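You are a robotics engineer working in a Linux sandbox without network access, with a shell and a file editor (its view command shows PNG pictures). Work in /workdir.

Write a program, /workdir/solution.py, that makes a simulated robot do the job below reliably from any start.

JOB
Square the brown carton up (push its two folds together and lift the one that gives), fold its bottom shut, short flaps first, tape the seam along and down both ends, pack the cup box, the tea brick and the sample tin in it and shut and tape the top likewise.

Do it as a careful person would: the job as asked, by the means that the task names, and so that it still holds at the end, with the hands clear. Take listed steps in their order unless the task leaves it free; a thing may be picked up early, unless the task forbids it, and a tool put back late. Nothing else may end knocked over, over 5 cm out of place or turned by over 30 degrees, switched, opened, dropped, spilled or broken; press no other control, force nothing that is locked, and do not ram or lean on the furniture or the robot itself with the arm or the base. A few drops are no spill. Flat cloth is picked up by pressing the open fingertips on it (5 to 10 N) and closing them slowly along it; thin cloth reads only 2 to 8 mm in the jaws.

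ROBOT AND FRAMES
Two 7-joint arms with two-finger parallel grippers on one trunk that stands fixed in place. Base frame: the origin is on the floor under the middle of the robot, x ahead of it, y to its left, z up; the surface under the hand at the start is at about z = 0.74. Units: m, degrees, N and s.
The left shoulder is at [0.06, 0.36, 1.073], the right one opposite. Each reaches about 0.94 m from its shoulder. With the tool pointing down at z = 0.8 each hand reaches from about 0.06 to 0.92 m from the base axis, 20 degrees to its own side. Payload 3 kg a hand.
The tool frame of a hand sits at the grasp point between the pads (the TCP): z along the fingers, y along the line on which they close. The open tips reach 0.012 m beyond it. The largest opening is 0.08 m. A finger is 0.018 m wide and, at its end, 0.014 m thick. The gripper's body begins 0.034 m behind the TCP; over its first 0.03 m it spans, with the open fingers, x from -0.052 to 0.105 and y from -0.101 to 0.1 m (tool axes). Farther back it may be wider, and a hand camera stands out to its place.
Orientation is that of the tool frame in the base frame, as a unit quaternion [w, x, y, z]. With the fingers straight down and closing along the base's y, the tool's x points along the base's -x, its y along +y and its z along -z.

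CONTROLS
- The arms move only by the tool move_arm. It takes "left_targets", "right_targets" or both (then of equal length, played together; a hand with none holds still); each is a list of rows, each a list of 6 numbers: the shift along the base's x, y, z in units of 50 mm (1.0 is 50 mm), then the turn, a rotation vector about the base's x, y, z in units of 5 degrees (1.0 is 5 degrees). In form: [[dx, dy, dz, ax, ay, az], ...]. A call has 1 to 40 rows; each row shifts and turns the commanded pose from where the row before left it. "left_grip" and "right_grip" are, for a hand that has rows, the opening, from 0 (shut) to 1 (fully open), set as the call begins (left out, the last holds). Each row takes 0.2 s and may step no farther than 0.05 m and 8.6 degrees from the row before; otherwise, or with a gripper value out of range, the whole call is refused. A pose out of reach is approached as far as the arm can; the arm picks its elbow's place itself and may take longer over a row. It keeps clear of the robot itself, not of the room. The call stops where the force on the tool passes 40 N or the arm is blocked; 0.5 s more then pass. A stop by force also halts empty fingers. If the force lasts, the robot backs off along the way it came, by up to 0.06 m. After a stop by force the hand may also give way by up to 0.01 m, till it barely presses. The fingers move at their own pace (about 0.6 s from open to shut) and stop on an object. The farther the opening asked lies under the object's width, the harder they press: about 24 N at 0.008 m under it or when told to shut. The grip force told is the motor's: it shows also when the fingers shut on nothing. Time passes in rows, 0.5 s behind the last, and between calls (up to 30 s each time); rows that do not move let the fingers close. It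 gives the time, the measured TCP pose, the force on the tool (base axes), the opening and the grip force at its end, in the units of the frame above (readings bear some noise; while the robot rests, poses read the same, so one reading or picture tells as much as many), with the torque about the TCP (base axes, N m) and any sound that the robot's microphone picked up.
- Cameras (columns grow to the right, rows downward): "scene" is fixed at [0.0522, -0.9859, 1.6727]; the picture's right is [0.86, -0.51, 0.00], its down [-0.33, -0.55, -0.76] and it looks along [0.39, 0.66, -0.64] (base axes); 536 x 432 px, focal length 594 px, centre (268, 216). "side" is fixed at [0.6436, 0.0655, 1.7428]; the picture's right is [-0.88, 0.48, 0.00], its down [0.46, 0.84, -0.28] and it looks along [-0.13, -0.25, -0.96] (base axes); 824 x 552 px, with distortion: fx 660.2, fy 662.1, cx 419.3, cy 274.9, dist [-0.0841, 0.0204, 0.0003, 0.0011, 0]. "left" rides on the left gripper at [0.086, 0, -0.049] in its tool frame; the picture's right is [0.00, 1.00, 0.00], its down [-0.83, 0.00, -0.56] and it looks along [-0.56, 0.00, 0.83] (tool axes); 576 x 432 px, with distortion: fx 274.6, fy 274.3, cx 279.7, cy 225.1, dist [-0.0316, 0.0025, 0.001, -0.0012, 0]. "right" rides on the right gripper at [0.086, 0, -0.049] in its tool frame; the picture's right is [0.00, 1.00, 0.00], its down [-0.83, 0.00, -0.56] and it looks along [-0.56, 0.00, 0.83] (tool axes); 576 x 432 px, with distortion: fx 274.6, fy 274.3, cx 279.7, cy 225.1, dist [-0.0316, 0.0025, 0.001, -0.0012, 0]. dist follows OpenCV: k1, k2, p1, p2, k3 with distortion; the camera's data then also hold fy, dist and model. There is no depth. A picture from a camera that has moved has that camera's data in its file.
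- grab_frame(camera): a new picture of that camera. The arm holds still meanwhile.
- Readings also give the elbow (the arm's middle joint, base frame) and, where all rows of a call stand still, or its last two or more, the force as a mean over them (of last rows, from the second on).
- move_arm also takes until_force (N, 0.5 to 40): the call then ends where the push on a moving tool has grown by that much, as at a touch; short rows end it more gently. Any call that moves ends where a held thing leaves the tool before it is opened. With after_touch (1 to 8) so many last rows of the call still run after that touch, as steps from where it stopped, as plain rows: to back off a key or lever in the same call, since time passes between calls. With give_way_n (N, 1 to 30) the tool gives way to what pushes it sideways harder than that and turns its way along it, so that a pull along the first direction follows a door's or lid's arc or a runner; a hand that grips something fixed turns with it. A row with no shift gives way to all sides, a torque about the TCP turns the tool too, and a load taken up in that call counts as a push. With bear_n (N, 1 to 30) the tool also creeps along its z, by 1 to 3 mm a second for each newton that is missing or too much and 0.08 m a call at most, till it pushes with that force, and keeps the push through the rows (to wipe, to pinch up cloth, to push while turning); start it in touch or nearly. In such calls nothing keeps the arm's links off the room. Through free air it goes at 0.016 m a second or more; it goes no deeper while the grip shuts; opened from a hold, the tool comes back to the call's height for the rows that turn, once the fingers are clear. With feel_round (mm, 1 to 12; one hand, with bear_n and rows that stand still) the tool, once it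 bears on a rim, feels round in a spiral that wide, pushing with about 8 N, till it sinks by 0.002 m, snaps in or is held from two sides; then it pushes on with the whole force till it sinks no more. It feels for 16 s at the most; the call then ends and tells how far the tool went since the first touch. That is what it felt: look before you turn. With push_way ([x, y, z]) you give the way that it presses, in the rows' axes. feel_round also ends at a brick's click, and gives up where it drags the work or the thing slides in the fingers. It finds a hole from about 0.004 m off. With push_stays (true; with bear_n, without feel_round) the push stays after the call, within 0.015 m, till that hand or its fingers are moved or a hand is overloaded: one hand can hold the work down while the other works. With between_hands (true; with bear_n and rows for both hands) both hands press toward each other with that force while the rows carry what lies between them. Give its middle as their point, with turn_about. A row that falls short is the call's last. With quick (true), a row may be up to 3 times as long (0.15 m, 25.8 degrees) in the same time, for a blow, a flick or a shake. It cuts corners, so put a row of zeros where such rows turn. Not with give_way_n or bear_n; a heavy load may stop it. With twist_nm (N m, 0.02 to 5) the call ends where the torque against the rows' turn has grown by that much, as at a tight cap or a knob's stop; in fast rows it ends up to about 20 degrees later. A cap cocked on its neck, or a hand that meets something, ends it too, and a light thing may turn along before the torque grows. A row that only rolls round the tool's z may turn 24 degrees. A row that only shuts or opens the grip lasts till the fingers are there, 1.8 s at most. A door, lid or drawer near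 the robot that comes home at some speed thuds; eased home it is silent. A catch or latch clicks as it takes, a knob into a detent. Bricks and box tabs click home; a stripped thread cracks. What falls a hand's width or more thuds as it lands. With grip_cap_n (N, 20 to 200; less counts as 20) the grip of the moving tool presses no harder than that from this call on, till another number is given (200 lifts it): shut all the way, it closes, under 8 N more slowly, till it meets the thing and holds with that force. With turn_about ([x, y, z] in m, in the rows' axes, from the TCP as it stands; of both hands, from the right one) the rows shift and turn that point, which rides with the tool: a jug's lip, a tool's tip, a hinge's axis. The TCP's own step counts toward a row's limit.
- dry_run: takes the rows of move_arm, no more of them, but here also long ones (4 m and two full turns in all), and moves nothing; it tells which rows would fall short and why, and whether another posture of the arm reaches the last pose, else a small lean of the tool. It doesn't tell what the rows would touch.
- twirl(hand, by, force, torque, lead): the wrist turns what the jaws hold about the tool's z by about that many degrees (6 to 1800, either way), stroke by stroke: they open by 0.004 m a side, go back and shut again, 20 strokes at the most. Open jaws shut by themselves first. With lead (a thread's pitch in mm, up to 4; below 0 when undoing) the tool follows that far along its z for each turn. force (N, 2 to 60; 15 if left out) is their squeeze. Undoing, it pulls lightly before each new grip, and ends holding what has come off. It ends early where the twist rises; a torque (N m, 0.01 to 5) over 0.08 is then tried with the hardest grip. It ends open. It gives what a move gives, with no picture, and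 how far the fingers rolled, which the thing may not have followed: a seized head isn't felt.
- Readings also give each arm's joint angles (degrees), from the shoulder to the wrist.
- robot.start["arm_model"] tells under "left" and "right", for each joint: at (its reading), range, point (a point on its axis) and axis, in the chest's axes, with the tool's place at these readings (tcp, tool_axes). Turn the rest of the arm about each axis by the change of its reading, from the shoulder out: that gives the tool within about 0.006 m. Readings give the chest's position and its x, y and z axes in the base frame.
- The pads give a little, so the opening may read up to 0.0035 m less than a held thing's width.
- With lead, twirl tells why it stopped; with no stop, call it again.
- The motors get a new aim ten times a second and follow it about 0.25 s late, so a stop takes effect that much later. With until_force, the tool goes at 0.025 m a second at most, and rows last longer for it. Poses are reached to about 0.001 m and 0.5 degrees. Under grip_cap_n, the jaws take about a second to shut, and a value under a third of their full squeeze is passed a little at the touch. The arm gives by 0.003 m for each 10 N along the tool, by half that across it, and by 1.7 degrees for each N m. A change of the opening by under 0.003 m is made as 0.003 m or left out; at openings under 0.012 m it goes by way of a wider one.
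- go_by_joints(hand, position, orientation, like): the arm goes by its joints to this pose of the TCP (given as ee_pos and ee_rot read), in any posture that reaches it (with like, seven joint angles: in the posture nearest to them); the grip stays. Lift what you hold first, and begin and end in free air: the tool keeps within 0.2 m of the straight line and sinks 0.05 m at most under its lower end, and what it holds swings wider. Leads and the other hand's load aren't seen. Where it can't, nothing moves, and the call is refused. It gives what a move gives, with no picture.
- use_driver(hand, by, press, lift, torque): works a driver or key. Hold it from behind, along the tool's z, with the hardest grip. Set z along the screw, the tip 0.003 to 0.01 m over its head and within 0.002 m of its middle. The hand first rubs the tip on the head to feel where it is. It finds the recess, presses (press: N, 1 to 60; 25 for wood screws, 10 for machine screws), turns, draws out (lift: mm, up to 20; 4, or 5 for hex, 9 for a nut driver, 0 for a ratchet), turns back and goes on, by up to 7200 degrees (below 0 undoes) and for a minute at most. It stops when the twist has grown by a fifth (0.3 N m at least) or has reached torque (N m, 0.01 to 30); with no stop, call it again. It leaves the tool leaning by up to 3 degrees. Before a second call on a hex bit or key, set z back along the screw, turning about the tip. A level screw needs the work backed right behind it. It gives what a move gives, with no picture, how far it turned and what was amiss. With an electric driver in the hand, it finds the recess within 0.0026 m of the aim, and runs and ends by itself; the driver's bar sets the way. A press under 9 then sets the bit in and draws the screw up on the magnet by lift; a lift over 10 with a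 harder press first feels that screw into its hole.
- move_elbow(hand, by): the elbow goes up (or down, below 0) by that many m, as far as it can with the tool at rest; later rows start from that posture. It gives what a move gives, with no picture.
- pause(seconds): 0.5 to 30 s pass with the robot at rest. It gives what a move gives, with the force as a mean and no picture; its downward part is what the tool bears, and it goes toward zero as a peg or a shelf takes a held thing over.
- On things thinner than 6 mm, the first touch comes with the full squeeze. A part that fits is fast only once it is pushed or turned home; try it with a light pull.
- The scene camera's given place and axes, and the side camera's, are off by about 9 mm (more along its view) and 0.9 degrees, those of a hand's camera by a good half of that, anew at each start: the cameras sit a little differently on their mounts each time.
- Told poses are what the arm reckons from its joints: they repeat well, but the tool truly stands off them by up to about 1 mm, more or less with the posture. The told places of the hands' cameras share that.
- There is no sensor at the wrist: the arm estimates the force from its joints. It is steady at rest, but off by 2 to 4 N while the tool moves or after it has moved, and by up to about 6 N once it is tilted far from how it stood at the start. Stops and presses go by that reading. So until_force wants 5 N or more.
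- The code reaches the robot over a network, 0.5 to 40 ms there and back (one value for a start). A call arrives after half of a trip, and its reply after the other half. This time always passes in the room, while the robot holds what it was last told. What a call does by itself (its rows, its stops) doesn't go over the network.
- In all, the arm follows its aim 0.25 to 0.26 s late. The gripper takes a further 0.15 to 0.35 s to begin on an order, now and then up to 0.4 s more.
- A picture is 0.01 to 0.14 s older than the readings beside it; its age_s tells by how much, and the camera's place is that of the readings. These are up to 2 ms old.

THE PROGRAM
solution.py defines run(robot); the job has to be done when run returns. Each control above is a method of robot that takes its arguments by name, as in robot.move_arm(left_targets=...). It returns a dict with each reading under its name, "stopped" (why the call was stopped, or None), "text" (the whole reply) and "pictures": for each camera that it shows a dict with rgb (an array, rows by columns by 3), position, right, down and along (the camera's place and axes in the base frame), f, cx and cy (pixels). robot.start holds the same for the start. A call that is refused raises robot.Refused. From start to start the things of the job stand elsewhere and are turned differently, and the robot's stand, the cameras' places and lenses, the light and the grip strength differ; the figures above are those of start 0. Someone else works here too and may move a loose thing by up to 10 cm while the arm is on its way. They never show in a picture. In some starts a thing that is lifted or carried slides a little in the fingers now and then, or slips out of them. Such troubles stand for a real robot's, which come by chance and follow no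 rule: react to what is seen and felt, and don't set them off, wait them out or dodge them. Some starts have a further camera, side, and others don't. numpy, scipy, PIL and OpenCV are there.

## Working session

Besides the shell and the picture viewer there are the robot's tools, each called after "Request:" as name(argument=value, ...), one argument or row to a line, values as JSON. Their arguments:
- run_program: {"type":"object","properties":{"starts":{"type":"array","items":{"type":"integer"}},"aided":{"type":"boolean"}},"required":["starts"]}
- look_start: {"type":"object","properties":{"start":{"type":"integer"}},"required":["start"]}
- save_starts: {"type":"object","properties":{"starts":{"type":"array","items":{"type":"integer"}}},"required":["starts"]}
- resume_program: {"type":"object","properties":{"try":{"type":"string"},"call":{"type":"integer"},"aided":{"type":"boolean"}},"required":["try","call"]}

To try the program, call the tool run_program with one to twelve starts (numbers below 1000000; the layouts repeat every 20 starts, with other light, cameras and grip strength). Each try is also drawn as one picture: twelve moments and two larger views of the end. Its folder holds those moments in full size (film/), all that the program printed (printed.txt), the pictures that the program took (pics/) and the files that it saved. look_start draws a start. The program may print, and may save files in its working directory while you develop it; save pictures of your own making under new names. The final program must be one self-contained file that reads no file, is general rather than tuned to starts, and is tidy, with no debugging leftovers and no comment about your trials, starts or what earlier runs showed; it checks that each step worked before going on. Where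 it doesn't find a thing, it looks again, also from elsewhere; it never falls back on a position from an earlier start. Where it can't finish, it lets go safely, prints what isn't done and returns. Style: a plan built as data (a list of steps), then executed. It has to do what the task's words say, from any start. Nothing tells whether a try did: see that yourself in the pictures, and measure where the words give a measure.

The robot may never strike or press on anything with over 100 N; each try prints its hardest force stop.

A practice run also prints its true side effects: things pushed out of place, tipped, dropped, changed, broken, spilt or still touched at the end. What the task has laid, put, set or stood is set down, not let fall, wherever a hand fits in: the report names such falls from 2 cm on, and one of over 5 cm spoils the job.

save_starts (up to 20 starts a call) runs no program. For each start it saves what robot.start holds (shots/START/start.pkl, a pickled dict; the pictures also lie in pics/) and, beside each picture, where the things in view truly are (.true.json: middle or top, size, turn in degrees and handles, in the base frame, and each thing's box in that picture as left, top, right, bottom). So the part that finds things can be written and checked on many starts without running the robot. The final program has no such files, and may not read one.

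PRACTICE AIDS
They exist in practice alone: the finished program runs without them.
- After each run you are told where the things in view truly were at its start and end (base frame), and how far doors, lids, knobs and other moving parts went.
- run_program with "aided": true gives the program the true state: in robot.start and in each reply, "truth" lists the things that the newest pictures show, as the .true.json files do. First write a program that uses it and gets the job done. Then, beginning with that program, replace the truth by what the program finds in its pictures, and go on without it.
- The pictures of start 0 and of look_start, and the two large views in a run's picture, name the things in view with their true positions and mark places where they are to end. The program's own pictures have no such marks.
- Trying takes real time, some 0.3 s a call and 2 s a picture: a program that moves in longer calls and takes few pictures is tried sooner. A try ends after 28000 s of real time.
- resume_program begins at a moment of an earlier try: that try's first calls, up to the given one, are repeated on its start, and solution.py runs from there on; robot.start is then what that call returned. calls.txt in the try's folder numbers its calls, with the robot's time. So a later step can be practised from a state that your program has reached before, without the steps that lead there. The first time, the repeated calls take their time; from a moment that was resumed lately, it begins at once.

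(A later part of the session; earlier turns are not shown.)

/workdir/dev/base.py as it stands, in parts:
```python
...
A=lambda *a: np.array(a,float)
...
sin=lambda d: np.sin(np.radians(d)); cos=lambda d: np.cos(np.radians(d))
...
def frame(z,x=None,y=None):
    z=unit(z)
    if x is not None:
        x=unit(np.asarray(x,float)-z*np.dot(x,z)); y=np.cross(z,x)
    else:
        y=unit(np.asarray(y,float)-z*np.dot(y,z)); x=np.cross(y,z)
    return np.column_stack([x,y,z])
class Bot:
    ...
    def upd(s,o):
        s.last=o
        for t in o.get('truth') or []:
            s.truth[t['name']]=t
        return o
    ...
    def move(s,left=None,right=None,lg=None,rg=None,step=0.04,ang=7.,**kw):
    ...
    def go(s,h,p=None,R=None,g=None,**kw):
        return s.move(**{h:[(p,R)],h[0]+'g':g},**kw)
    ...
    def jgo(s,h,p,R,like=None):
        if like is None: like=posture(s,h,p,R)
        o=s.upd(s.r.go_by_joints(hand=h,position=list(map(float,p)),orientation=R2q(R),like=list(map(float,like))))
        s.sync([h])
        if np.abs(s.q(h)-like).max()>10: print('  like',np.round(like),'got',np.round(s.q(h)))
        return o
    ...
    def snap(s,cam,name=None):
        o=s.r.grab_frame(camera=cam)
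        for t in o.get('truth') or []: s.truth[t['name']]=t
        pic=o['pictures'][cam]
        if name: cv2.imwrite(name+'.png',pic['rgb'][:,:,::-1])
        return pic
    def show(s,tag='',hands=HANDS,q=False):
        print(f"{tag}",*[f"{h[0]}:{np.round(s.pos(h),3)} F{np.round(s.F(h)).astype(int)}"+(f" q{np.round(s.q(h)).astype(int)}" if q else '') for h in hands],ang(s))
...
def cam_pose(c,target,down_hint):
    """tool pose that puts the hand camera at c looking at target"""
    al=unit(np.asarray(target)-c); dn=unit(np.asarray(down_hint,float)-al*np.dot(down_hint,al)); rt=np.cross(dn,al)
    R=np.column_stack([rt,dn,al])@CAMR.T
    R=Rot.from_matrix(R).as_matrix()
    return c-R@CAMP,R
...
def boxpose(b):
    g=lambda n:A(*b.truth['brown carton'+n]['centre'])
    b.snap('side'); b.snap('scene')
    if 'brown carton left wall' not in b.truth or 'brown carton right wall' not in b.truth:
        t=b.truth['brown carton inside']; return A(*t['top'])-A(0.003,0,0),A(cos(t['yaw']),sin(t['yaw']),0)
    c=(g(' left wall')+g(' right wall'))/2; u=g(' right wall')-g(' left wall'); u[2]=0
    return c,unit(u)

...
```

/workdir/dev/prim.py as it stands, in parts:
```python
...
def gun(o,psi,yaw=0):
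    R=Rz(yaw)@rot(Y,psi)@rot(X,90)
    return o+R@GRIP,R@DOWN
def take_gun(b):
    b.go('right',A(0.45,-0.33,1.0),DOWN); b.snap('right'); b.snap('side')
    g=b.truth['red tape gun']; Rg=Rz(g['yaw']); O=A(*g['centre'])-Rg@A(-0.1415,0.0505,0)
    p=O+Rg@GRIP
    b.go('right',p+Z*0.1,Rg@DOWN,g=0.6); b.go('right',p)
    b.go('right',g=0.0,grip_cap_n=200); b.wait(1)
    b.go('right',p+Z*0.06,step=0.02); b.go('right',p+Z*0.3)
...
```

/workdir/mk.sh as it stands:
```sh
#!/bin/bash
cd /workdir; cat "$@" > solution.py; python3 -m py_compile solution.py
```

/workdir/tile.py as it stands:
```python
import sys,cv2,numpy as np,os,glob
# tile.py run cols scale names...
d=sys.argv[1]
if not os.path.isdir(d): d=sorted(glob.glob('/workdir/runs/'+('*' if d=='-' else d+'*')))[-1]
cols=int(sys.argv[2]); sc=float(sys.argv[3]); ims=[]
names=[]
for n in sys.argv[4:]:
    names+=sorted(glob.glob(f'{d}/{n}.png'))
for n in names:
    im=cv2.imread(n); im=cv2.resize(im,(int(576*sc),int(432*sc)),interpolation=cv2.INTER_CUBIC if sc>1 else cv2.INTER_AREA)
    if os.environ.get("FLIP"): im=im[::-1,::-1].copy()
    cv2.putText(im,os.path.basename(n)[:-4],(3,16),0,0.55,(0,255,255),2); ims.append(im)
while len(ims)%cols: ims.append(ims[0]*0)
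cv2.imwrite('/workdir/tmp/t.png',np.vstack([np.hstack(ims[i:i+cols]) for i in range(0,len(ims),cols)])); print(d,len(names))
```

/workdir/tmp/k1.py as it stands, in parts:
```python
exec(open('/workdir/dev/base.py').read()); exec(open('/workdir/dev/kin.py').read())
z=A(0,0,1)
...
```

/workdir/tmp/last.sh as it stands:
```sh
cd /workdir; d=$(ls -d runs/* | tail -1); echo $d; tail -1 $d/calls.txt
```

```bash
cd /workdir; python3 - <<'E'
s=open('dev/base.py').read()
s=s.replace("        s.last=o\n","        s.last=o\n        if o.get('heard'): print('  heard',o['heard'])\n")
open('dev/base.py','w').write(s)
E
cat > dev/e23.py <<'E'
def run(robot):
    b=Bot(robot); c=A(0.471,-0.049); yw=45; u=A(cos(yw),sin(yw),0); w=np.cross(Z,u); top=0.855
    P=lambda a,h: A(c[0],c[1],top)+u*a+Z*h
    def sh(t):
        F=b.F('right')-F0; print(t,'Fu %.1f Fz %.1f'%(F@u,F[2]),'L',b.F('left').round(),[k['centre'] for k in b.last['truth'] if k['name']=='brown carton'],b.last['right_grip_width'])
    b.go('left',P(-0.07,0.006)); PS=120
    b.go('right',*gun(P(0.1,0.2)-w*0.2,40,yw))
    b.go('right',*gun(P(0.14,0.1),PS,yw)); b.go('right',*gun(P(0.13,-0.05),PS,yw)); b.go('right',*gun(P(0.122,-0.05),PS,yw)); b.snap('side'); F0=b.F('right')
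    for a in (0.118,0.115,0.112,0.110):
        b.go('right',*gun(P(a,-0.05),PS,yw),step=0.003); sh(a)
    for a,h,psi in ((0.110,-0.025,PS),(0.110,0.0,PS),(0.108,0.006,110),(0.102,0.008,100),(0.08,0.008,90),(0.06,0.008,90)):
        b.go('right',*gun(P(a,h),psi,yw),step=0.005); sh((a,h))
    b.move(left=[(P(-0.07,0.08),None),(P(0,0.2)+w*0.18,frame(-Z,x=w))])
    b.go('right',*gun(P(0.02,0.008),60,yw),step=0.005); b.go('right',*gun(P(-0.06,0.008),40,yw),step=0.005); sh('x')
    b.go('left',*cam_pose(P(0.2,0.12)+w*0.12,P(0.1,-0.03),-Z),g=1); b.snap('left','c0')
    b.go('left',*cam_pose(P(-0.06,0.06)+w*0.2,P(-0.06,0.02),-Z),g=1); b.snap('left','c1')
    b.move(left=[(P(0.09,0.15)+w*0.1,frame(-Z-u*0.2,x=u)),(P(0.07,0.05),None)],lg=0.55); b.go('left',P(0.07,0.006),step=0.01); b.snap('side')
E
./mk.sh dev/base.py dev/prim.py dev/e23.py
```

```text
(no output)
```

Request:
resume_program(
  try="035_start15",
  call=341,
  aided=true,
)

```text
start 15: the program ran to its end; ended at 594 s after 26 calls; force stops 0; side effects: tape gun is still touched; picture: runs/037_start15/film.png
truly, at the start (base frame, m): brown carton middle [0.5, 0.002, 0.742], turned -93.0 degrees; cup box middle [0.567, 0.316, 0.762], turned -6.0 degrees; brown carton inside top [0.451, 0.004, 0.813], turned -93.0 degrees; tea brick middle [0.655, 0.188, 0.753], turned 141.0 degrees; sample tin middle [0.442, 0.283, 0.762], turned 162.0 degrees; small caddy middle [0.523, 0.415, 0.765], turned 90.0 degrees; clay lid rest middle [0.37, 0.425, 0.753], turned 90.0 degrees; celadon cup middle [0.445, 0.47, 0.755], turned 90.0 degrees; celadon strainer middle [0.605, 0.445, 0.752], turned 90.0 degrees; brown carton back bottom flap middle [0.401, -0.133, 0.751], turned to 0.0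 degrees (shut 90.0, open 0.0); caddy stopper middle [0.523, 0.49, 0.751], turned 90.0 degrees; brown carton front bottom flap middle [0.409, 0.007, 0.742], turned to 0.0 degrees (shut 90.0, open 0.0); brown carton left bottom flap middle [0.415, 0.037, 0.748], turned to 0.0 degrees (shut 90.0, open 0.0); brown carton back wall middle [0.492, -0.138, 0.751], turned to 178.0 degrees (shut 90.0, open 0.0); brown carton right bottom flap middle [0.403, -0.163, 0.744], turned to -0.0 degrees (shut 90.0, open 0.0); brown carton left wall middle [0.502, 0.032, 0.748], turned to 2.0 degrees (shut 90.0, open 0.0)
truly, at the end (base frame, m): brown carton middle [0.455, -0.166, 0.797], turned -134.0 degrees; tea brick middle [0.4, -0.121, 0.804], turned -45.0 degrees; red tape gun middle [0.378, -0.142, 0.991], turned 45.0 degrees; brown carton left top flap middle [0.449, -0.072, 0.848], turned to 92.1 degrees (shut 90.0, open 0.0); brown carton back top flap middle [0.363, -0.085, 0.882], turned to 35.8 degrees (shut 90.0, open 0.0); brown carton left wall middle [0.472, -0.045, 0.797], turned to 87.6 degrees (shut 90.0, open 0.0); brown carton back wall middle [0.348, -0.07, 0.797], turned to 92.4 degrees (shut 90.0, open 0.0); brown carton right top flap middle [0.354, -0.165, 0.85], turned to 88.1 degrees (shut 90.0, open 0.0); brown carton front top flap middle [0.439, -0.151, 0.881], turned to 38.8 degrees (shut 90.0, open 0.0); brown carton left bottom flap middle [0.449, -0.072, 0.745], turned to 89.7 degrees (shut 90.0, open 0.0); brown carton back bottom flap middle [0.373, -0.095, 0.742], turned to 90.0 degrees (shut 90.0, open 0.0); brown carton right wall middle [0.33, -0.191, 0.797], turned to 87.6 degrees (shut 90.0, open 0.0); small caddy middle [0.523, 0.415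, 0.765], turned 90.0 degrees; clay lid rest middle [0.37, 0.425, 0.753], turned 90.0 degrees; leaflet middle [0.858, -0.058, 0.873], turned -89.0 degrees
truly, parts that move: brown carton back bottom flap turns from 90 (shut) to 0 (open) degrees: 0 at the start, 0 to 90 on the way, 90 at the end; brown carton front bottom flap turns from 90 (shut) to 0 (open) degrees: 0 at the start, 0 to 90 on the way, 90 at the end; brown carton left bottom flap turns from 90 (shut) to 0 (open) degrees: 0 at the start, 0 to 89.7 on the way, 89.7 at the end; brown carton back wall turns from 90 (shut) to 0 (open) degrees: 178 at the start, 92.4 to 178 on the way, 92.4 at the end; brown carton right bottom flap turns from 90 (shut) to 0 (open) degrees: -0 at the start, -0 to -0 on the way, -0 at the end; brown carton left wall turns from 90 (shut) to 0 (open) degrees: 2 at the start, 2 to 87.6 on the way, 87.6 at the end; brown carton back top flap turns from 90 (shut) to 0 (open) degrees: 34.3 at the start, 34.2 to 90.3 on the way, 35.8 at the end; brown carton front top flap turns from 90 (shut) to 0 (open) degrees: 45.7 at the start, 38.8 to 90.3 on the way, 38.8 at the end
  OFF right 0.045 10 [ 18.  73.  11.  24.  76. 113. 103.]
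  STOP stopped in row 2 (right hand): the arm was blocked (upper arm on the other arm); the commanded pose is now the measured one
  STOP stopped in row 1 (left hand): the arm was blocked (forearm on the other arm); the commanded pose is now the measured one
  STOP stopped in row 7 (left hand): the arm was blocked (forearm on the other arm); the commanded pose is now the measured one
0.118 Fu 0.1 Fz -2.0 L [-0. -2.  5.] [[0.522, -0.097, 0.797]] 0.0218
  STOP stopped in row 9 (left hand): the arm was blocked (forearm on the other arm); the commanded pose is now the measured one
0.115 Fu 0.5 Fz -2.0 L [-1. -2.  5.] [[0.522, -0.097, 0.797]] 0.0218
  STOP stopped in row 4 (left hand): the arm was blocked (hand on something outside); the commanded pose is now the measured one
0.112 Fu -0.5 Fz -0.4 L [-1. -2.  3.] [[0.522, -0.097, 0.797]] 0.0218
  STOP stopped in row 4 (left hand): the arm was blocked (hand on something outside); the commanded pose is now the measured one
0.11 Fu 0.6 Fz 0.2 L [-1. -0.  3.] [[0.522, -0.097, 0.797]] 0.0218
  STOP stopped in row 2 (left hand): the arm was blocked (hand on something outside); the commanded pose is now the measured one
(0.11, -0.025) Fu 0.1 Fz 0.0 L [-1. -1.  2.] [[0.522, -0.097, 0.797]] 0.0218
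  STOP stopped in row 2 (left hand): the arm was blocked (hand on something outside); the commanded pose is now the measured one
(0.11, 0.0) Fu 0.1 Fz -0.4 L [-1. -0.  3.] [[0.522, -0.097, 0.797]] 0.0218
(0.108, 0.006) Fu 1.8 Fz -0.7 L [-1. -1.  3.] [[0.522, -0.097, 0.797]] 0.0218
(0.102, 0.008) Fu 5.2 Fz 1.6 L [-1. -1.  5.] [[0.522, -0.097, 0.797]] 0.0218
(0.08, 0.008) Fu 8.3 Fz 5.3 L [-2. -2.  5.] [[0.522, -0.098, 0.797]] 0.0238
(0.06, 0.008) Fu 7.5 Fz 7.1 L [-2. -2.  4.] [[0.522, -0.098, 0.797]] 0.0257
  OFF left 0.018 0 [ 60. -26. -14. 144.  -7.  61.   5.]
x Fu 1.2 Fz -0.1 L [-1. -2. -0.] [[0.455, -0.166, 0.797]] 0.0218
  OFF left 0.015 3 [ 26.  44.  16. 155. 164. 127. -17.]
  OFF left 0.132 95 [-62.  99.  62. 162. 164.  74. -68.]
  OFF left 0.109 1 [-60.  99.  63. 157. 164.  71. -66.]
```

```bash
cd /workdir; bash tmp/last.sh; python3 tile.py 037 2 1.5 c0 c1
```

```text
runs/037_start15
367 594.1 s grab_frame
/workdir/runs/037_start15 2
```

View /workdir/tmp/t.png

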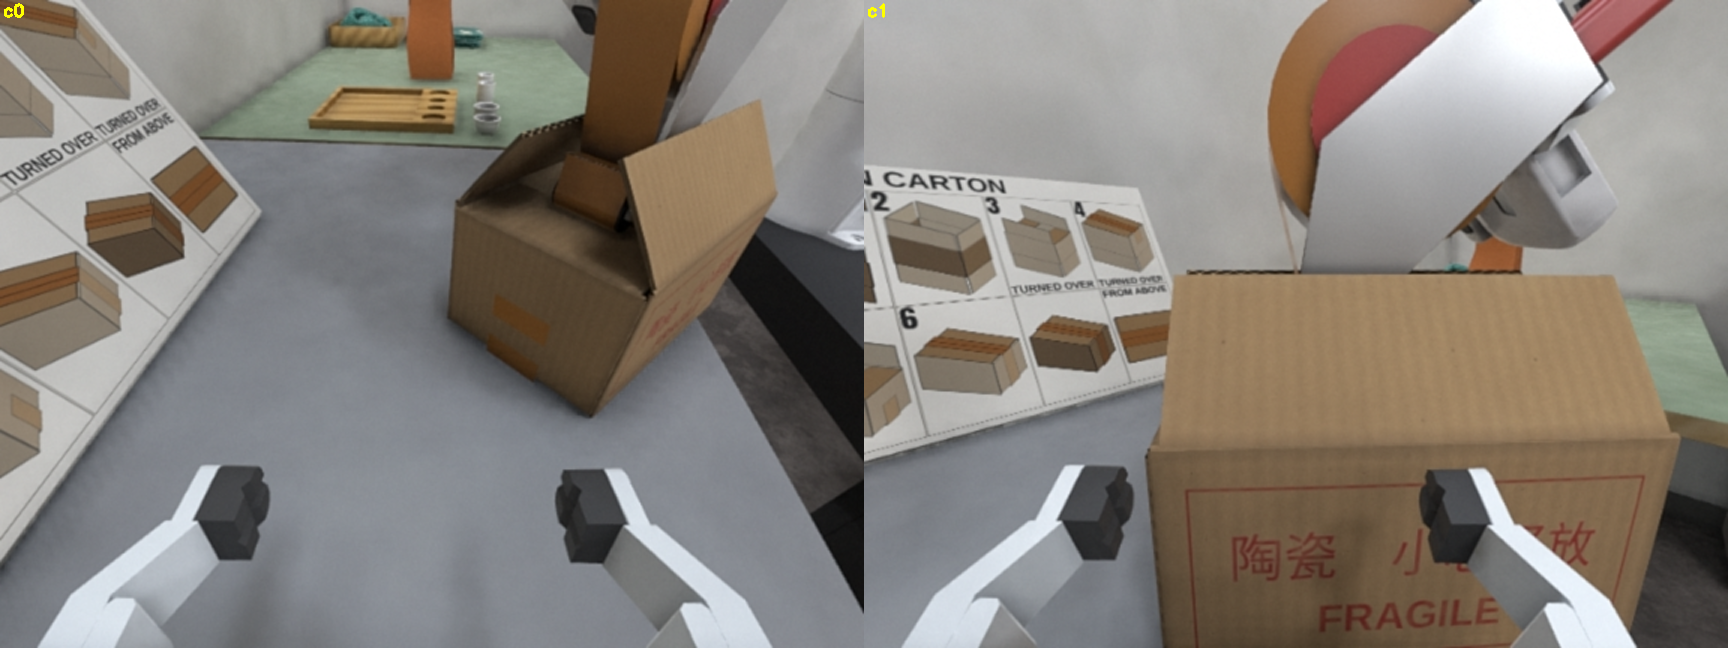

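```bash
cd /workdir
cut -c1-75 runs/027*/printed.txt | head -8; cut -c1-75 runs/025*/printed.txt | head -14
cat > dev/e24.py <<'E'
PS=120; FW=0.110; TP=0.008; NW=-0.109; PN=25; CUT=False
def run(robot):
    b=Bot(robot); c,u=boxpose(b); top=0.924
    if u[0]<0: u=-u
    yw=np.degrees(np.arctan2(u[1],u[0])); w=np.cross(Z,u)
    P=lambda a,h: A(c[0],c[1],top)+u*a+Z*h
    def sh(t):
        F=b.F('right')-F0; cc=[A(*k['centre'])-c for k in b.last['truth'] if k['name']=='brown carton']
        print(t,'Fu %.1f Fz %.1f'%(F@u,F[2]),'L',b.F('left').round(),'du %.3f'%(cc[0]@u if cc else 9),b.last['right_grip_width'])
    b.jgo('left',P(-0.075,0.16),frame(-Z,x=-u)); b.go('left',P(-0.075,0.06),g=0.6); b.go('left',P(-0.075,0.006),step=0.01)
    b.go('right',*gun(P(0.14,0.08),60,yw))
    b.go('right',*gun(P(0.14,0.08),PS,yw)); b.go('right',*gun(P(0.13,-0.05),PS,yw)); b.go('right',*gun(P(0.122,-0.05),PS,yw)); b.snap('side'); F0=b.F('right')
    for a in (0.116,0.113,FW):
        b.go('right',*gun(P(a,-0.05),PS,yw),step=0.003); sh(a)
    for a,h,psi in ((FW,-0.025,PS),(FW,0.0,PS),(0.108,0.006,110),(0.102,TP,100),(0.08,TP,90),(0.06,TP,90)):
        b.go('right',*gun(P(a,h),psi,yw),step=0.005); sh((a,h))
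    b.move(left=[(P(-0.075,0.08),None),(P(0,0.2)+w*0.2,frame(-Z,x=w))])
    b.go('right',*gun(P(0.02,TP),60,yw),step=0.005); b.go('right',*gun(P(-0.06,TP),40,yw),step=0.005); sh('x')
    b.move(left=[(P(0.09,0.15)+w*0.1,frame(-Z-u*0.2,x=u)),(P(0.07,0.05),None)],lg=0.55); b.go('left',P(0.07,0.006),step=0.01); b.snap('side')
    for a,h in ((-0.1,TP),(-0.106,0.006),(NW,0),(NW,-0.012),(NW,-0.024),(NW,-0.036),(NW,-0.048),(NW,-0.06)):
        b.go('right',*gun(P(a,h),PN,yw),step=0.005); sh((a,h))
    b.show('q',q=True)
    if CUT:
        for psi in range(PN+5,61,5):
            o=b.go('right',*gun(P(NW,-0.06),psi,yw),step=0.005,ang=3); sh(psi)
            if 'snap' in (o.get('heard') or ''): break
    else: psi=PN
    for a in(-0.116,-0.125,-0.14): b.go('right',*gun(P(a,-0.06),psi,yw),step=0.005); sh(a)
    b.go('right',*gun(P(-0.14,0.05),psi,yw)); b.go('right',*gun(P(-0.05,0.15)-w*0.35,psi,yw)); b.go('left',P(0.07,0.17),g=1)
    b.jgo('left',*cam_pose(P(0.2,0.15)+w*0.12,P(0.1,-0.03),-Z)); b.snap('left','c0')
    b.jgo('left',*cam_pose(P(-0.2,0.15)+w*0.12,P(-0.1,-0.03),-Z)); b.snap('left','c1')
E
./mk.sh dev/base.py dev/prim.py dev/e24.py
```

```text
held l:[ 0.57  -0.002  0.938] F[-4  0 11] r:[ 0.334 -0.009  1.091] F[1 1 2]
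-0.080 0.010 r:[ 0.288 -0.01   1.07 ] F[2 0 6] bbf=90.2 fbf=90.4 lbf=90.5 r
-0.100 0.010 r:[ 0.248 -0.011  1.044] F[2 1 5] bbf=90.2 fbf=90.4 lbf=90.5 r
-0.107 0.008 r:[ 0.24  -0.011  1.043] F[-1  2  7] bbf=90.2 fbf=90.4 lbf=90.
-0.112 0.001 r:[ 0.235 -0.012  1.033] F[-2  2  0] bbf=90.2 fbf=90.4 lbf=90.
-0.112 -0.020 r:[ 0.235 -0.011  1.013] F[-2  0  0] bbf=90.2 fbf=90.4 lbf=90
-0.112 -0.050 r:[ 0.235 -0.012  0.984] F[-1  1 -2] bbf=90.2 fbf=90.4 lbf=90
psi 35 r:[ 0.256 -0.01   1.009] F[ 1  0 -3] bbf=90.1 fbf=90.4 lbf=90.5 rbf=
held l:[ 0.427 -0.006  0.937] F[0 0 9] r:[ 0.526 -0.374  1.068] F[-1  0 -5]
g l:[ 0.427 -0.006  0.936] F[0 0 8] q[ 27   6  18 133  -3  41  48] r:[ 0.57
g l:[ 0.427 -0.006  0.937] F[ 0  1 10] q[ 27   6  18 133  -3  41  48] r:[0.
press l:[ 0.427 -0.006  0.937] F[0 0 8] r:[ 0.739 -0.     1.02 ] F[ 3  1 -1
0.112 -0.050 r:[ 0.738 -0.001  1.02 ] F[ 5  2 -1] bbf=89.6 fbf=89.2 ftf=1.2
0.112 -0.030 r:[ 0.737 -0.001  1.038] F[ 4  1 -2] bbf=89.6 fbf=89.2 ftf=1.2
0.112 -0.010 r:[ 0.737 -0.001  1.059] F[ 5  1 -3] bbf=89.7 fbf=89.3 ftf=1.2
0.112 0.000 r:[ 0.737 -0.001  1.07 ] F[ 5  1 -1] bbf=89.7 fbf=89.3 ftf=1.2 
0.110 0.007 r:[ 0.708 -0.001  1.096] F[ 1  1 -1] bbf=89.6 fbf=89.2 ftf=1.2 
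0.102 0.010 r:[ 0.67  -0.002  1.114] F[3 1 3] bbf=90.1 fbf=89.2 ftf=1.2 lbf
0.080 0.010 r:[ 0.615 -0.002  1.123] F[2 1 5] bbf=90.3 fbf=90.3 ftf=1.1 lbf
0.060 0.010 r:[ 0.596 -0.003  1.123] F[1 1 6] bbf=90.3 fbf=90.3 ftf=1.1 lbf
left gone l:[0.518 0.143 0.962] F[-6  1  6] r:[ 0.596 -0.003  1.123] F[2 0 
x l:[0.518 0.143 0.962] F[-6  2  6] r:[ 0.334 -0.009  1.091] F[2 0 2] bbf=9
```

Request:
resume_program(
  try="024_start15",
  call=113,
  aided=true,
)

```text
start 15: the program crashed; ended at 234 s after 42 calls; force stops 0; side effects: none; picture: runs/038_start15/film.png
truly, at the start (base frame, m): brown carton middle [0.5, 0.002, 0.742], turned -93.0 degrees; cup box middle [0.567, 0.316, 0.762], turned -6.0 degrees; brown carton inside top [0.451, 0.004, 0.813], turned -93.0 degrees; tea brick middle [0.655, 0.188, 0.753], turned 141.0 degrees; sample tin middle [0.442, 0.283, 0.762], turned 162.0 degrees; small caddy middle [0.523, 0.415, 0.765], turned 90.0 degrees; clay lid rest middle [0.37, 0.425, 0.753], turned 90.0 degrees; celadon cup middle [0.445, 0.47, 0.755], turned 90.0 degrees; celadon strainer middle [0.605, 0.445, 0.752], turned 90.0 degrees; brown carton back bottom flap middle [0.401, -0.133, 0.751], turned to 0.0 degrees (shut 90.0, open 0.0); caddy stopper middle [0.523, 0.49, 0.751], turned 90.0 degrees; brown carton front bottom flap middle [0.409, 0.007, 0.742], turned to 0.0 degrees (shut 90.0, open 0.0); brown carton left bottom flap middle [0.415, 0.037, 0.748], turned to 0.0 degrees (shut 90.0, open 0.0); brown carton back wall middle [0.492, -0.138, 0.751], turned to 178.0 degrees (shut 90.0, open 0.0); brown carton right bottom flap middle [0.403, -0.163, 0.744], turned to -0.0 degrees (shut 90.0, open 0.0); brown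 carton left wall middle [0.502, 0.032, 0.748], turned to 2.0 degrees (shut 90.0, open 0.0)
truly, at the end (base frame, m): brown carton middle [0.499, -0.075, 0.866], turned 1.0 degrees; cup box middle [0.567, 0.316, 0.762], turned -6.0 degrees; tea brick middle [0.655, 0.188, 0.753], turned 141.0 degrees; sample tin middle [0.442, 0.283, 0.762], turned 162.0 degrees; brown carton right bottom flap middle [0.568, 0.0, 0.918], turned to 90.9 degrees (shut 90.0, open 0.0); brown carton right wall middle [0.603, -0.001, 0.866], turned to 87.2 degrees (shut 90.0, open 0.0); brown carton back bottom flap middle [0.504, 0.04, 0.944], turned to 53.2 degrees (shut 90.0, open 0.0); brown carton back wall middle [0.504, 0.069, 0.866], turned to 92.8 degrees (shut 90.0, open 0.0); brown carton left wall middle [0.4, -0.004, 0.866], turned to 87.2 degrees (shut 90.0, open 0.0); brown carton right top flap middle [0.603, -0.002, 0.779], turned to -0.0 degrees (shut 90.0, open 0.0); brown carton front bottom flap middle [0.499, -0.046, 0.944], turned to 53.1 degrees (shut 90.0, open 0.0); brown carton left bottom flap middle [0.435, -0.005, 0.918], turned to 90.5 degrees (shut 90.0, open 0.0); brown carton back top flap middle [0.504, 0.068, 0.775], turned to 1.0 degrees (shut 90.0, open 0.0); leaflet middle [0.858, -0.058, 0.873], turned -89.0 degrees; brown carton left top flap middle [0.4, -0.004, 0.779], turned to -0.0 degrees (shut 90.0, open 0.0); brown carton front top flap middle [0.499, -0.074, 0.775], turned to 0.6 degrees (shut 90.0, open 0.0)
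truly, parts that move: brown carton back bottom flap turns from 90 (shut) to 0 (open) degrees: 0 at the start, 0 to 90.4 on the way, 53.2 at the end; brown carton front bottom flap turns from 90 (shut) to 0 (open) degrees: 0 at the start, -0.7 to 90.2 on the way, 53.1 at the end; brown carton left bottom flap turns from 90 (shut) to 0 (open) degrees: 0 at the start, 0 to 149.8 on the way, 90.5 at the end; brown carton back wall turns from 90 (shut) to 0 (open) degrees: 178 at the start, 45 to 178 on the way, 92.8 at the end; brown carton right bottom flap turns from 90 (shut) to 0 (open) degrees: -0 at the start, -0 to 150.5 on the way, 90.9 at the end; brown carton left wall turns from 90 (shut) to 0 (open) degrees: 2 at the start, 2 to 135 on the way, 87.2 at the end; brown carton right wall turns from 90 (shut) to 0 (open) degrees: 2 at the start, 2 to 135 on the way, 87.2 at the end; brown carton left top flap turns from 90 (shut) to 0 (open) degrees: 0 at the start, 0 to 0 on the way, -0 at the end
0.116 Fu 0.5 Fz -1.8 L [-1. -0. 13.] du -0.003 0.0
0.113 Fu 0.9 Fz -2.0 L [-1. -1. 13.] du -0.003 0.0
0.11 Fu 0.8 Fz -2.2 L [-0.  0. 13.] du -0.003 0.0
(0.11, -0.025) Fu 0.8 Fz -3.2 L [-1. -0. 13.] du -0.003 0.0
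(0.11, 0.0) Fu 0.3 Fz -2.3 L [-0. -0. 12.] du -0.003 0.0
(0.108, 0.006) Fu 0.3 Fz -2.1 L [-0. -0. 12.] du -0.003 0.0
(0.102, 0.008) Fu -0.7 Fz -2.5 L [-0. -0. 12.] du -0.003 0.0
(0.08, 0.008) Fu 0.8 Fz -2.3 L [-0. -0. 12.] du -0.003 0.0
(0.06, 0.008) Fu -0.7 Fz -1.3 L [-0. -0. 12.] du -0.003 0.0
x Fu 1.3 Fz -2.7 L [-2. -0. -0.] du -0.004 0.0
(-0.1, 0.008) Fu 0.5 Fz -2.6 L [-1. -1. 11.] du -0.003 0.0
(-0.106, 0.006) Fu 0.3 Fz -1.9 L [-1. -1. 13.] du -0.003 0.0
(-0.109, 0) Fu 0.5 Fz -1.3 L [-1. -2. 13.] du -0.003 0.0
(-0.109, -0.012) Fu -1.0 Fz -0.7 L [-0. -2. 13.] du -0.003 0.0
(-0.109, -0.024) Fu -0.8 Fz -1.3 L [-1. -1. 12.] du -0.003 0.0
(-0.109, -0.036) Fu -0.7 Fz -2.0 L [-0. -2. 12.] du -0.003 0.0
(-0.109, -0.048) Fu 0.2 Fz -0.9 L [-0. -2. 13.] du -0.003 0.0
(-0.109, -0.06) Fu 0.2 Fz -0.9 L [-0. -1. 12.] du -0.003 0.0
q l:[ 0.573 -0.004  0.937] F[ 0 -1 12] q[  47   28  -15  100   15   64 -154] r:[ 0.24  -0.012  0.975] F[1 1 4] q[ 67 -13 -28 173 126  74 -54] bbf=90.4 fbf=90.2 lbf=90.5 rbf=90.9 | c[0.5, -0.075, 0.866] y1.0 t90
-0.116 Fu 0.8 Fz -2.1 L [-0. -1. 12.] du -0.003 0.0
-0.125 Fu 0.9 Fz -1.4 L [-1. -0. 13.] du -0.003 0.0
-0.14 Fu 0.5 Fz -1.6 L [-1. -1. 14.] du -0.003 0.0
  OFF right 0.086 0 [104. -43. -67. 174. 126.  44. -70.]
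  OFF right 0.402 0 [104. -43. -68. 174. 126.  44. -70.]
Traceback (most recent call last):
  File "solution.py", line 315, in run
    b.jgo('left',*cam_pose(P(-0.2,0.15)+w*0.12,P(-0.1,-0.03),-Z)); b.snap('left','c1')
    ~~~~~^^^^^^^^^^^^^^^^^^^^^^^^^^^^^^^^^^^^^^^^^^^^^^^^^^^^^^^^
  File "solution.py", line 70, in jgo
    o=s.upd(s.r.go_by_joints(hand=h,position=list(map(float,p)),orientation=R2q(R),like=list(map(float,like))))
            ~~~~~~~~~~~~~~~~^^^^^^^^^^^^^^^^^^^^^^^^^^^^^^^^^^^^^^^^^^^^^^^^^^^^^^^^^^^^^^^^^^^^^^^^^^^^^^^^^^
Refused: it found no way there; nothing moved
```

```bash
cd /workdir; bash tmp/last.sh; python3 tile.py - 2 1.2 c0 c1
```

```text
runs/038_start15
154 233.9 s grab_frame
/workdir/runs/038_start15 1
```

View /workdir/tmp/t.png

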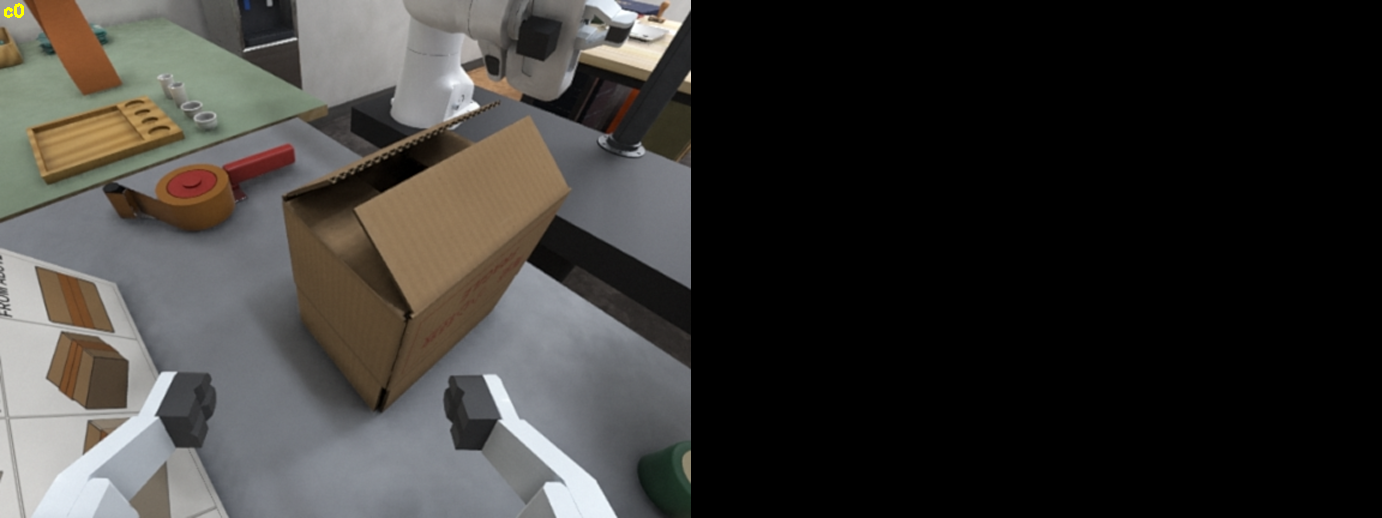

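```bash
cd /workdir; python3 - <<'E'
s=open('dev/e24.py').read()
s=s.replace("    b=Bot(robot); c,u","    b=Bot(robot)\n    for i in range(3):\n        if b.last['right_grip_width']<0.015: take_gun(b); print('took',b.truth['red tape gun'],b.last['right_grip_width'])\n    c,u")
s=s.replace("b.go('right',*gun(P(-0.14,0.05),psi,yw)); b.go('right',*gun(P(-0.05,0.15)-w*0.35,psi,yw));","b.go('right',*gun(P(-0.13,0.03),psi+20,yw)); b.go('right',*gun(P(0.1,0.15)-w*0.3,psi+20,yw));")
open('dev/e24.py','w').write(s)
E
./mk.sh dev/base.py dev/prim.py dev/e24.py
```

```text
(no output)
```

Request:
resume_program(
  try="024_start15",
  call=113,
  aided=true,
)

```text
start 15: the program crashed; ended at 249 s after 51 calls; force stops 6, the hardest at 48 N; side effects: carton left is still touched; carton left top is still touched; tape gun is still touched; picture: runs/039_start15/film.png
truly, at the start (base frame, m): brown carton middle [0.5, 0.002, 0.742], turned -93.0 degrees; cup box middle [0.567, 0.316, 0.762], turned -6.0 degrees; brown carton inside top [0.451, 0.004, 0.813], turned -93.0 degrees; tea brick middle [0.655, 0.188, 0.753], turned 141.0 degrees; sample tin middle [0.442, 0.283, 0.762], turned 162.0 degrees; small caddy middle [0.523, 0.415, 0.765], turned 90.0 degrees; clay lid rest middle [0.37, 0.425, 0.753], turned 90.0 degrees; celadon cup middle [0.445, 0.47, 0.755], turned 90.0 degrees; celadon strainer middle [0.605, 0.445, 0.752], turned 90.0 degrees; brown carton back bottom flap middle [0.401, -0.133, 0.751], turned to 0.0 degrees (shut 90.0, open 0.0); caddy stopper middle [0.523, 0.49, 0.751], turned 90.0 degrees; brown carton front bottom flap middle [0.409, 0.007, 0.742], turned to 0.0 degrees (shut 90.0, open 0.0); brown carton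 left bottom flap middle [0.415, 0.037, 0.748], turned to 0.0 degrees (shut 90.0, open 0.0); brown carton back wall middle [0.492, -0.138, 0.751], turned to 178.0 degrees (shut 90.0, open 0.0); brown carton right bottom flap middle [0.403, -0.163, 0.744], turned to -0.0 degrees (shut 90.0, open 0.0); brown carton left wall middle [0.502, 0.032, 0.748], turned to 2.0 degrees (shut 90.0, open 0.0)
truly, at the end (base frame, m): brown carton middle [0.217, -0.089, 0.84], turned 3.0 degrees; cup box middle [0.567, 0.316, 0.762], turned -6.0 degrees; brown carton inside top [0.187, -0.018, 0.88], turned 3.0 degrees; tea brick middle [0.655, 0.188, 0.753], turned 141.0 degrees; sample tin middle [0.442, 0.283, 0.762], turned 162.0 degrees; red tape gun middle [0.551, -0.301, 1.197], turned 5.0 degrees; leaflet middle [0.858, -0.058, 0.873], turned -89.0 degrees; leaflet middle [0.854, 0.38, 0.873], turned -90.0 degrees; brown carton right top flap middle [0.35, -0.014, 0.823], turned to -0.0 degrees (shut 90.0, open 0.0); brown carton right wall middle [0.302, -0.013, 0.896], turned to 87.7 degrees (shut 90.0, open 0.0); small caddy middle [0.523, 0.415, 0.765], turned 90.0 degrees; celadon strainer middle [0.605, 0.445, 0.752], turned 90.0 degrees
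truly, parts that move: brown carton back bottom flap turns from 90 (shut) to 0 (open) degrees: 0 at the start, 0 to 90.4 on the way, 90.3 at the end; brown carton front bottom flap turns from 90 (shut) to 0 (open) degrees: 0 at the start, 0 to 90.4 on the way, 90.3 at the end; brown carton left bottom flap turns from 90 (shut) to 0 (open) degrees: 0 at the start, 0 to 90.8 on the way, 90.4 at the end; brown carton back wall turns from 90 (shut) to 0 (open) degrees: 178 at the start, 92 to 178 on the way, 92.3 at the end; brown carton right bottom flap turns from 90 (shut) to 0 (open) degrees: -0 at the start, -0 to 90.9 on the way, 90.6 at the end; brown carton left wall turns from 90 (shut) to 0 (open) degrees: 2 at the start, 2 to 88 on the way, 87.7 at the end; brown carton right wall turns from 90 (shut) to 0 (open) degrees: 87.4 at the start, 87.3 to 88 on the way, 87.7 at the end; brown carton back top flap turns from 90 (shut) to 0 (open) degrees: -0.6 at the start, -0.6 to 1.4 on the way, 0.9 at the end
26. -25. 174. 126.  61. -48.]
(-0.109, -0.024) Fu -4.1 Fz 23.5 L [-0. -1.  0.] du -0.215 0.023
  STOP stopped in row 3 (right hand): the force on the tool passed its limit at 44 N (the readings are from after the stop); the commanded pose is 
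(-0.109, -0.036) Fu 1.3 Fz 7.1 L [1. 1. 1.] du -0.219 0.0238
  STOP stopped in row 5 (right hand): the force on the tool passed its limit at 44 N (the readings are from after the stop); the commanded pose is 
(-0.109, -0.048) Fu -0.5 Fz 8.5 L [-0. -0.  0.] du -0.225 0.0246
  STOP stopped in row 5 (right hand): the force on the tool passed its limit at 44 N (the readings are from after the stop); the commanded pose is 
(-0.109, -0.06) Fu -2.0 Fz 10.9 L [0. 0. 1.] du -0.228 0.025
q l:[ 0.572 -0.002  0.93 ] F[0 0 1] q[  47   28  -15  100   15   63 -154] r:[ 0.239 -0.007  1.006] F[-1  2  9] q[ 68 -25 -23 173 130  59 -47] bbf=90.4 btf=1.4 fbf=90.3 lbf=90.5 rbf=90.7 rw=87.9 | c[0.275, -0.078, 0.865] y9.0 t91
  STOP stopped in row 4 (right hand): the force on the tool passed its limit at 44 N (the readings are from after the stop); the commanded pose is 
-0.116 Fu 2.0 Fz 5.8 L [1. 1. 1.] du -0.248 0.0234
  STOP stopped in row 5 (right hand): the force on the tool passed its limit at 48 N (the readings are from after the stop); the commanded pose is 
-0.125 Fu 2.0 Fz 6.9 L [1. 1. 0.] du -0.255 0.0234
  STOP stopped in row 6 (right hand): the force on the tool passed its limit at 43 N (the readings are from after the stop); the commanded pose is 
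-0.14 Fu -1.6 Fz 13.0 L [ 0. -0. -0.] du -0.265 0.0238
Traceback (most recent call last):
  File "solution.py", line 318, in run
    b.jgo('left',*cam_pose(P(-0.2,0.15)+w*0.12,P(-0.1,-0.03),-Z)); b.snap('left','c1')
    ~~~~~^^^^^^^^^^^^^^^^^^^^^^^^^^^^^^^^^^^^^^^^^^^^^^^^^^^^^^^^
  File "solution.py", line 70, in jgo
    o=s.upd(s.r.go_by_joints(hand=h,position=list(map(float,p)),orientation=R2q(R),like=list(map(float,like))))
            ~~~~~~~~~~~~~~~~^^^^^^^^^^^^^^^^^^^^^^^^^^^^^^^^^^^^^^^^^^^^^^^^^^^^^^^^^^^^^^^^^^^^^^^^^^^^^^^^^^
Refused: it found no way there; nothing moved
```

```bash
cd /workdir; bash tmp/last.sh; python3 tile.py - 2 1.2 c0 c1
```

```text
runs/039_start15
163 248.7 s grab_frame
/workdir/runs/039_start15 1
```

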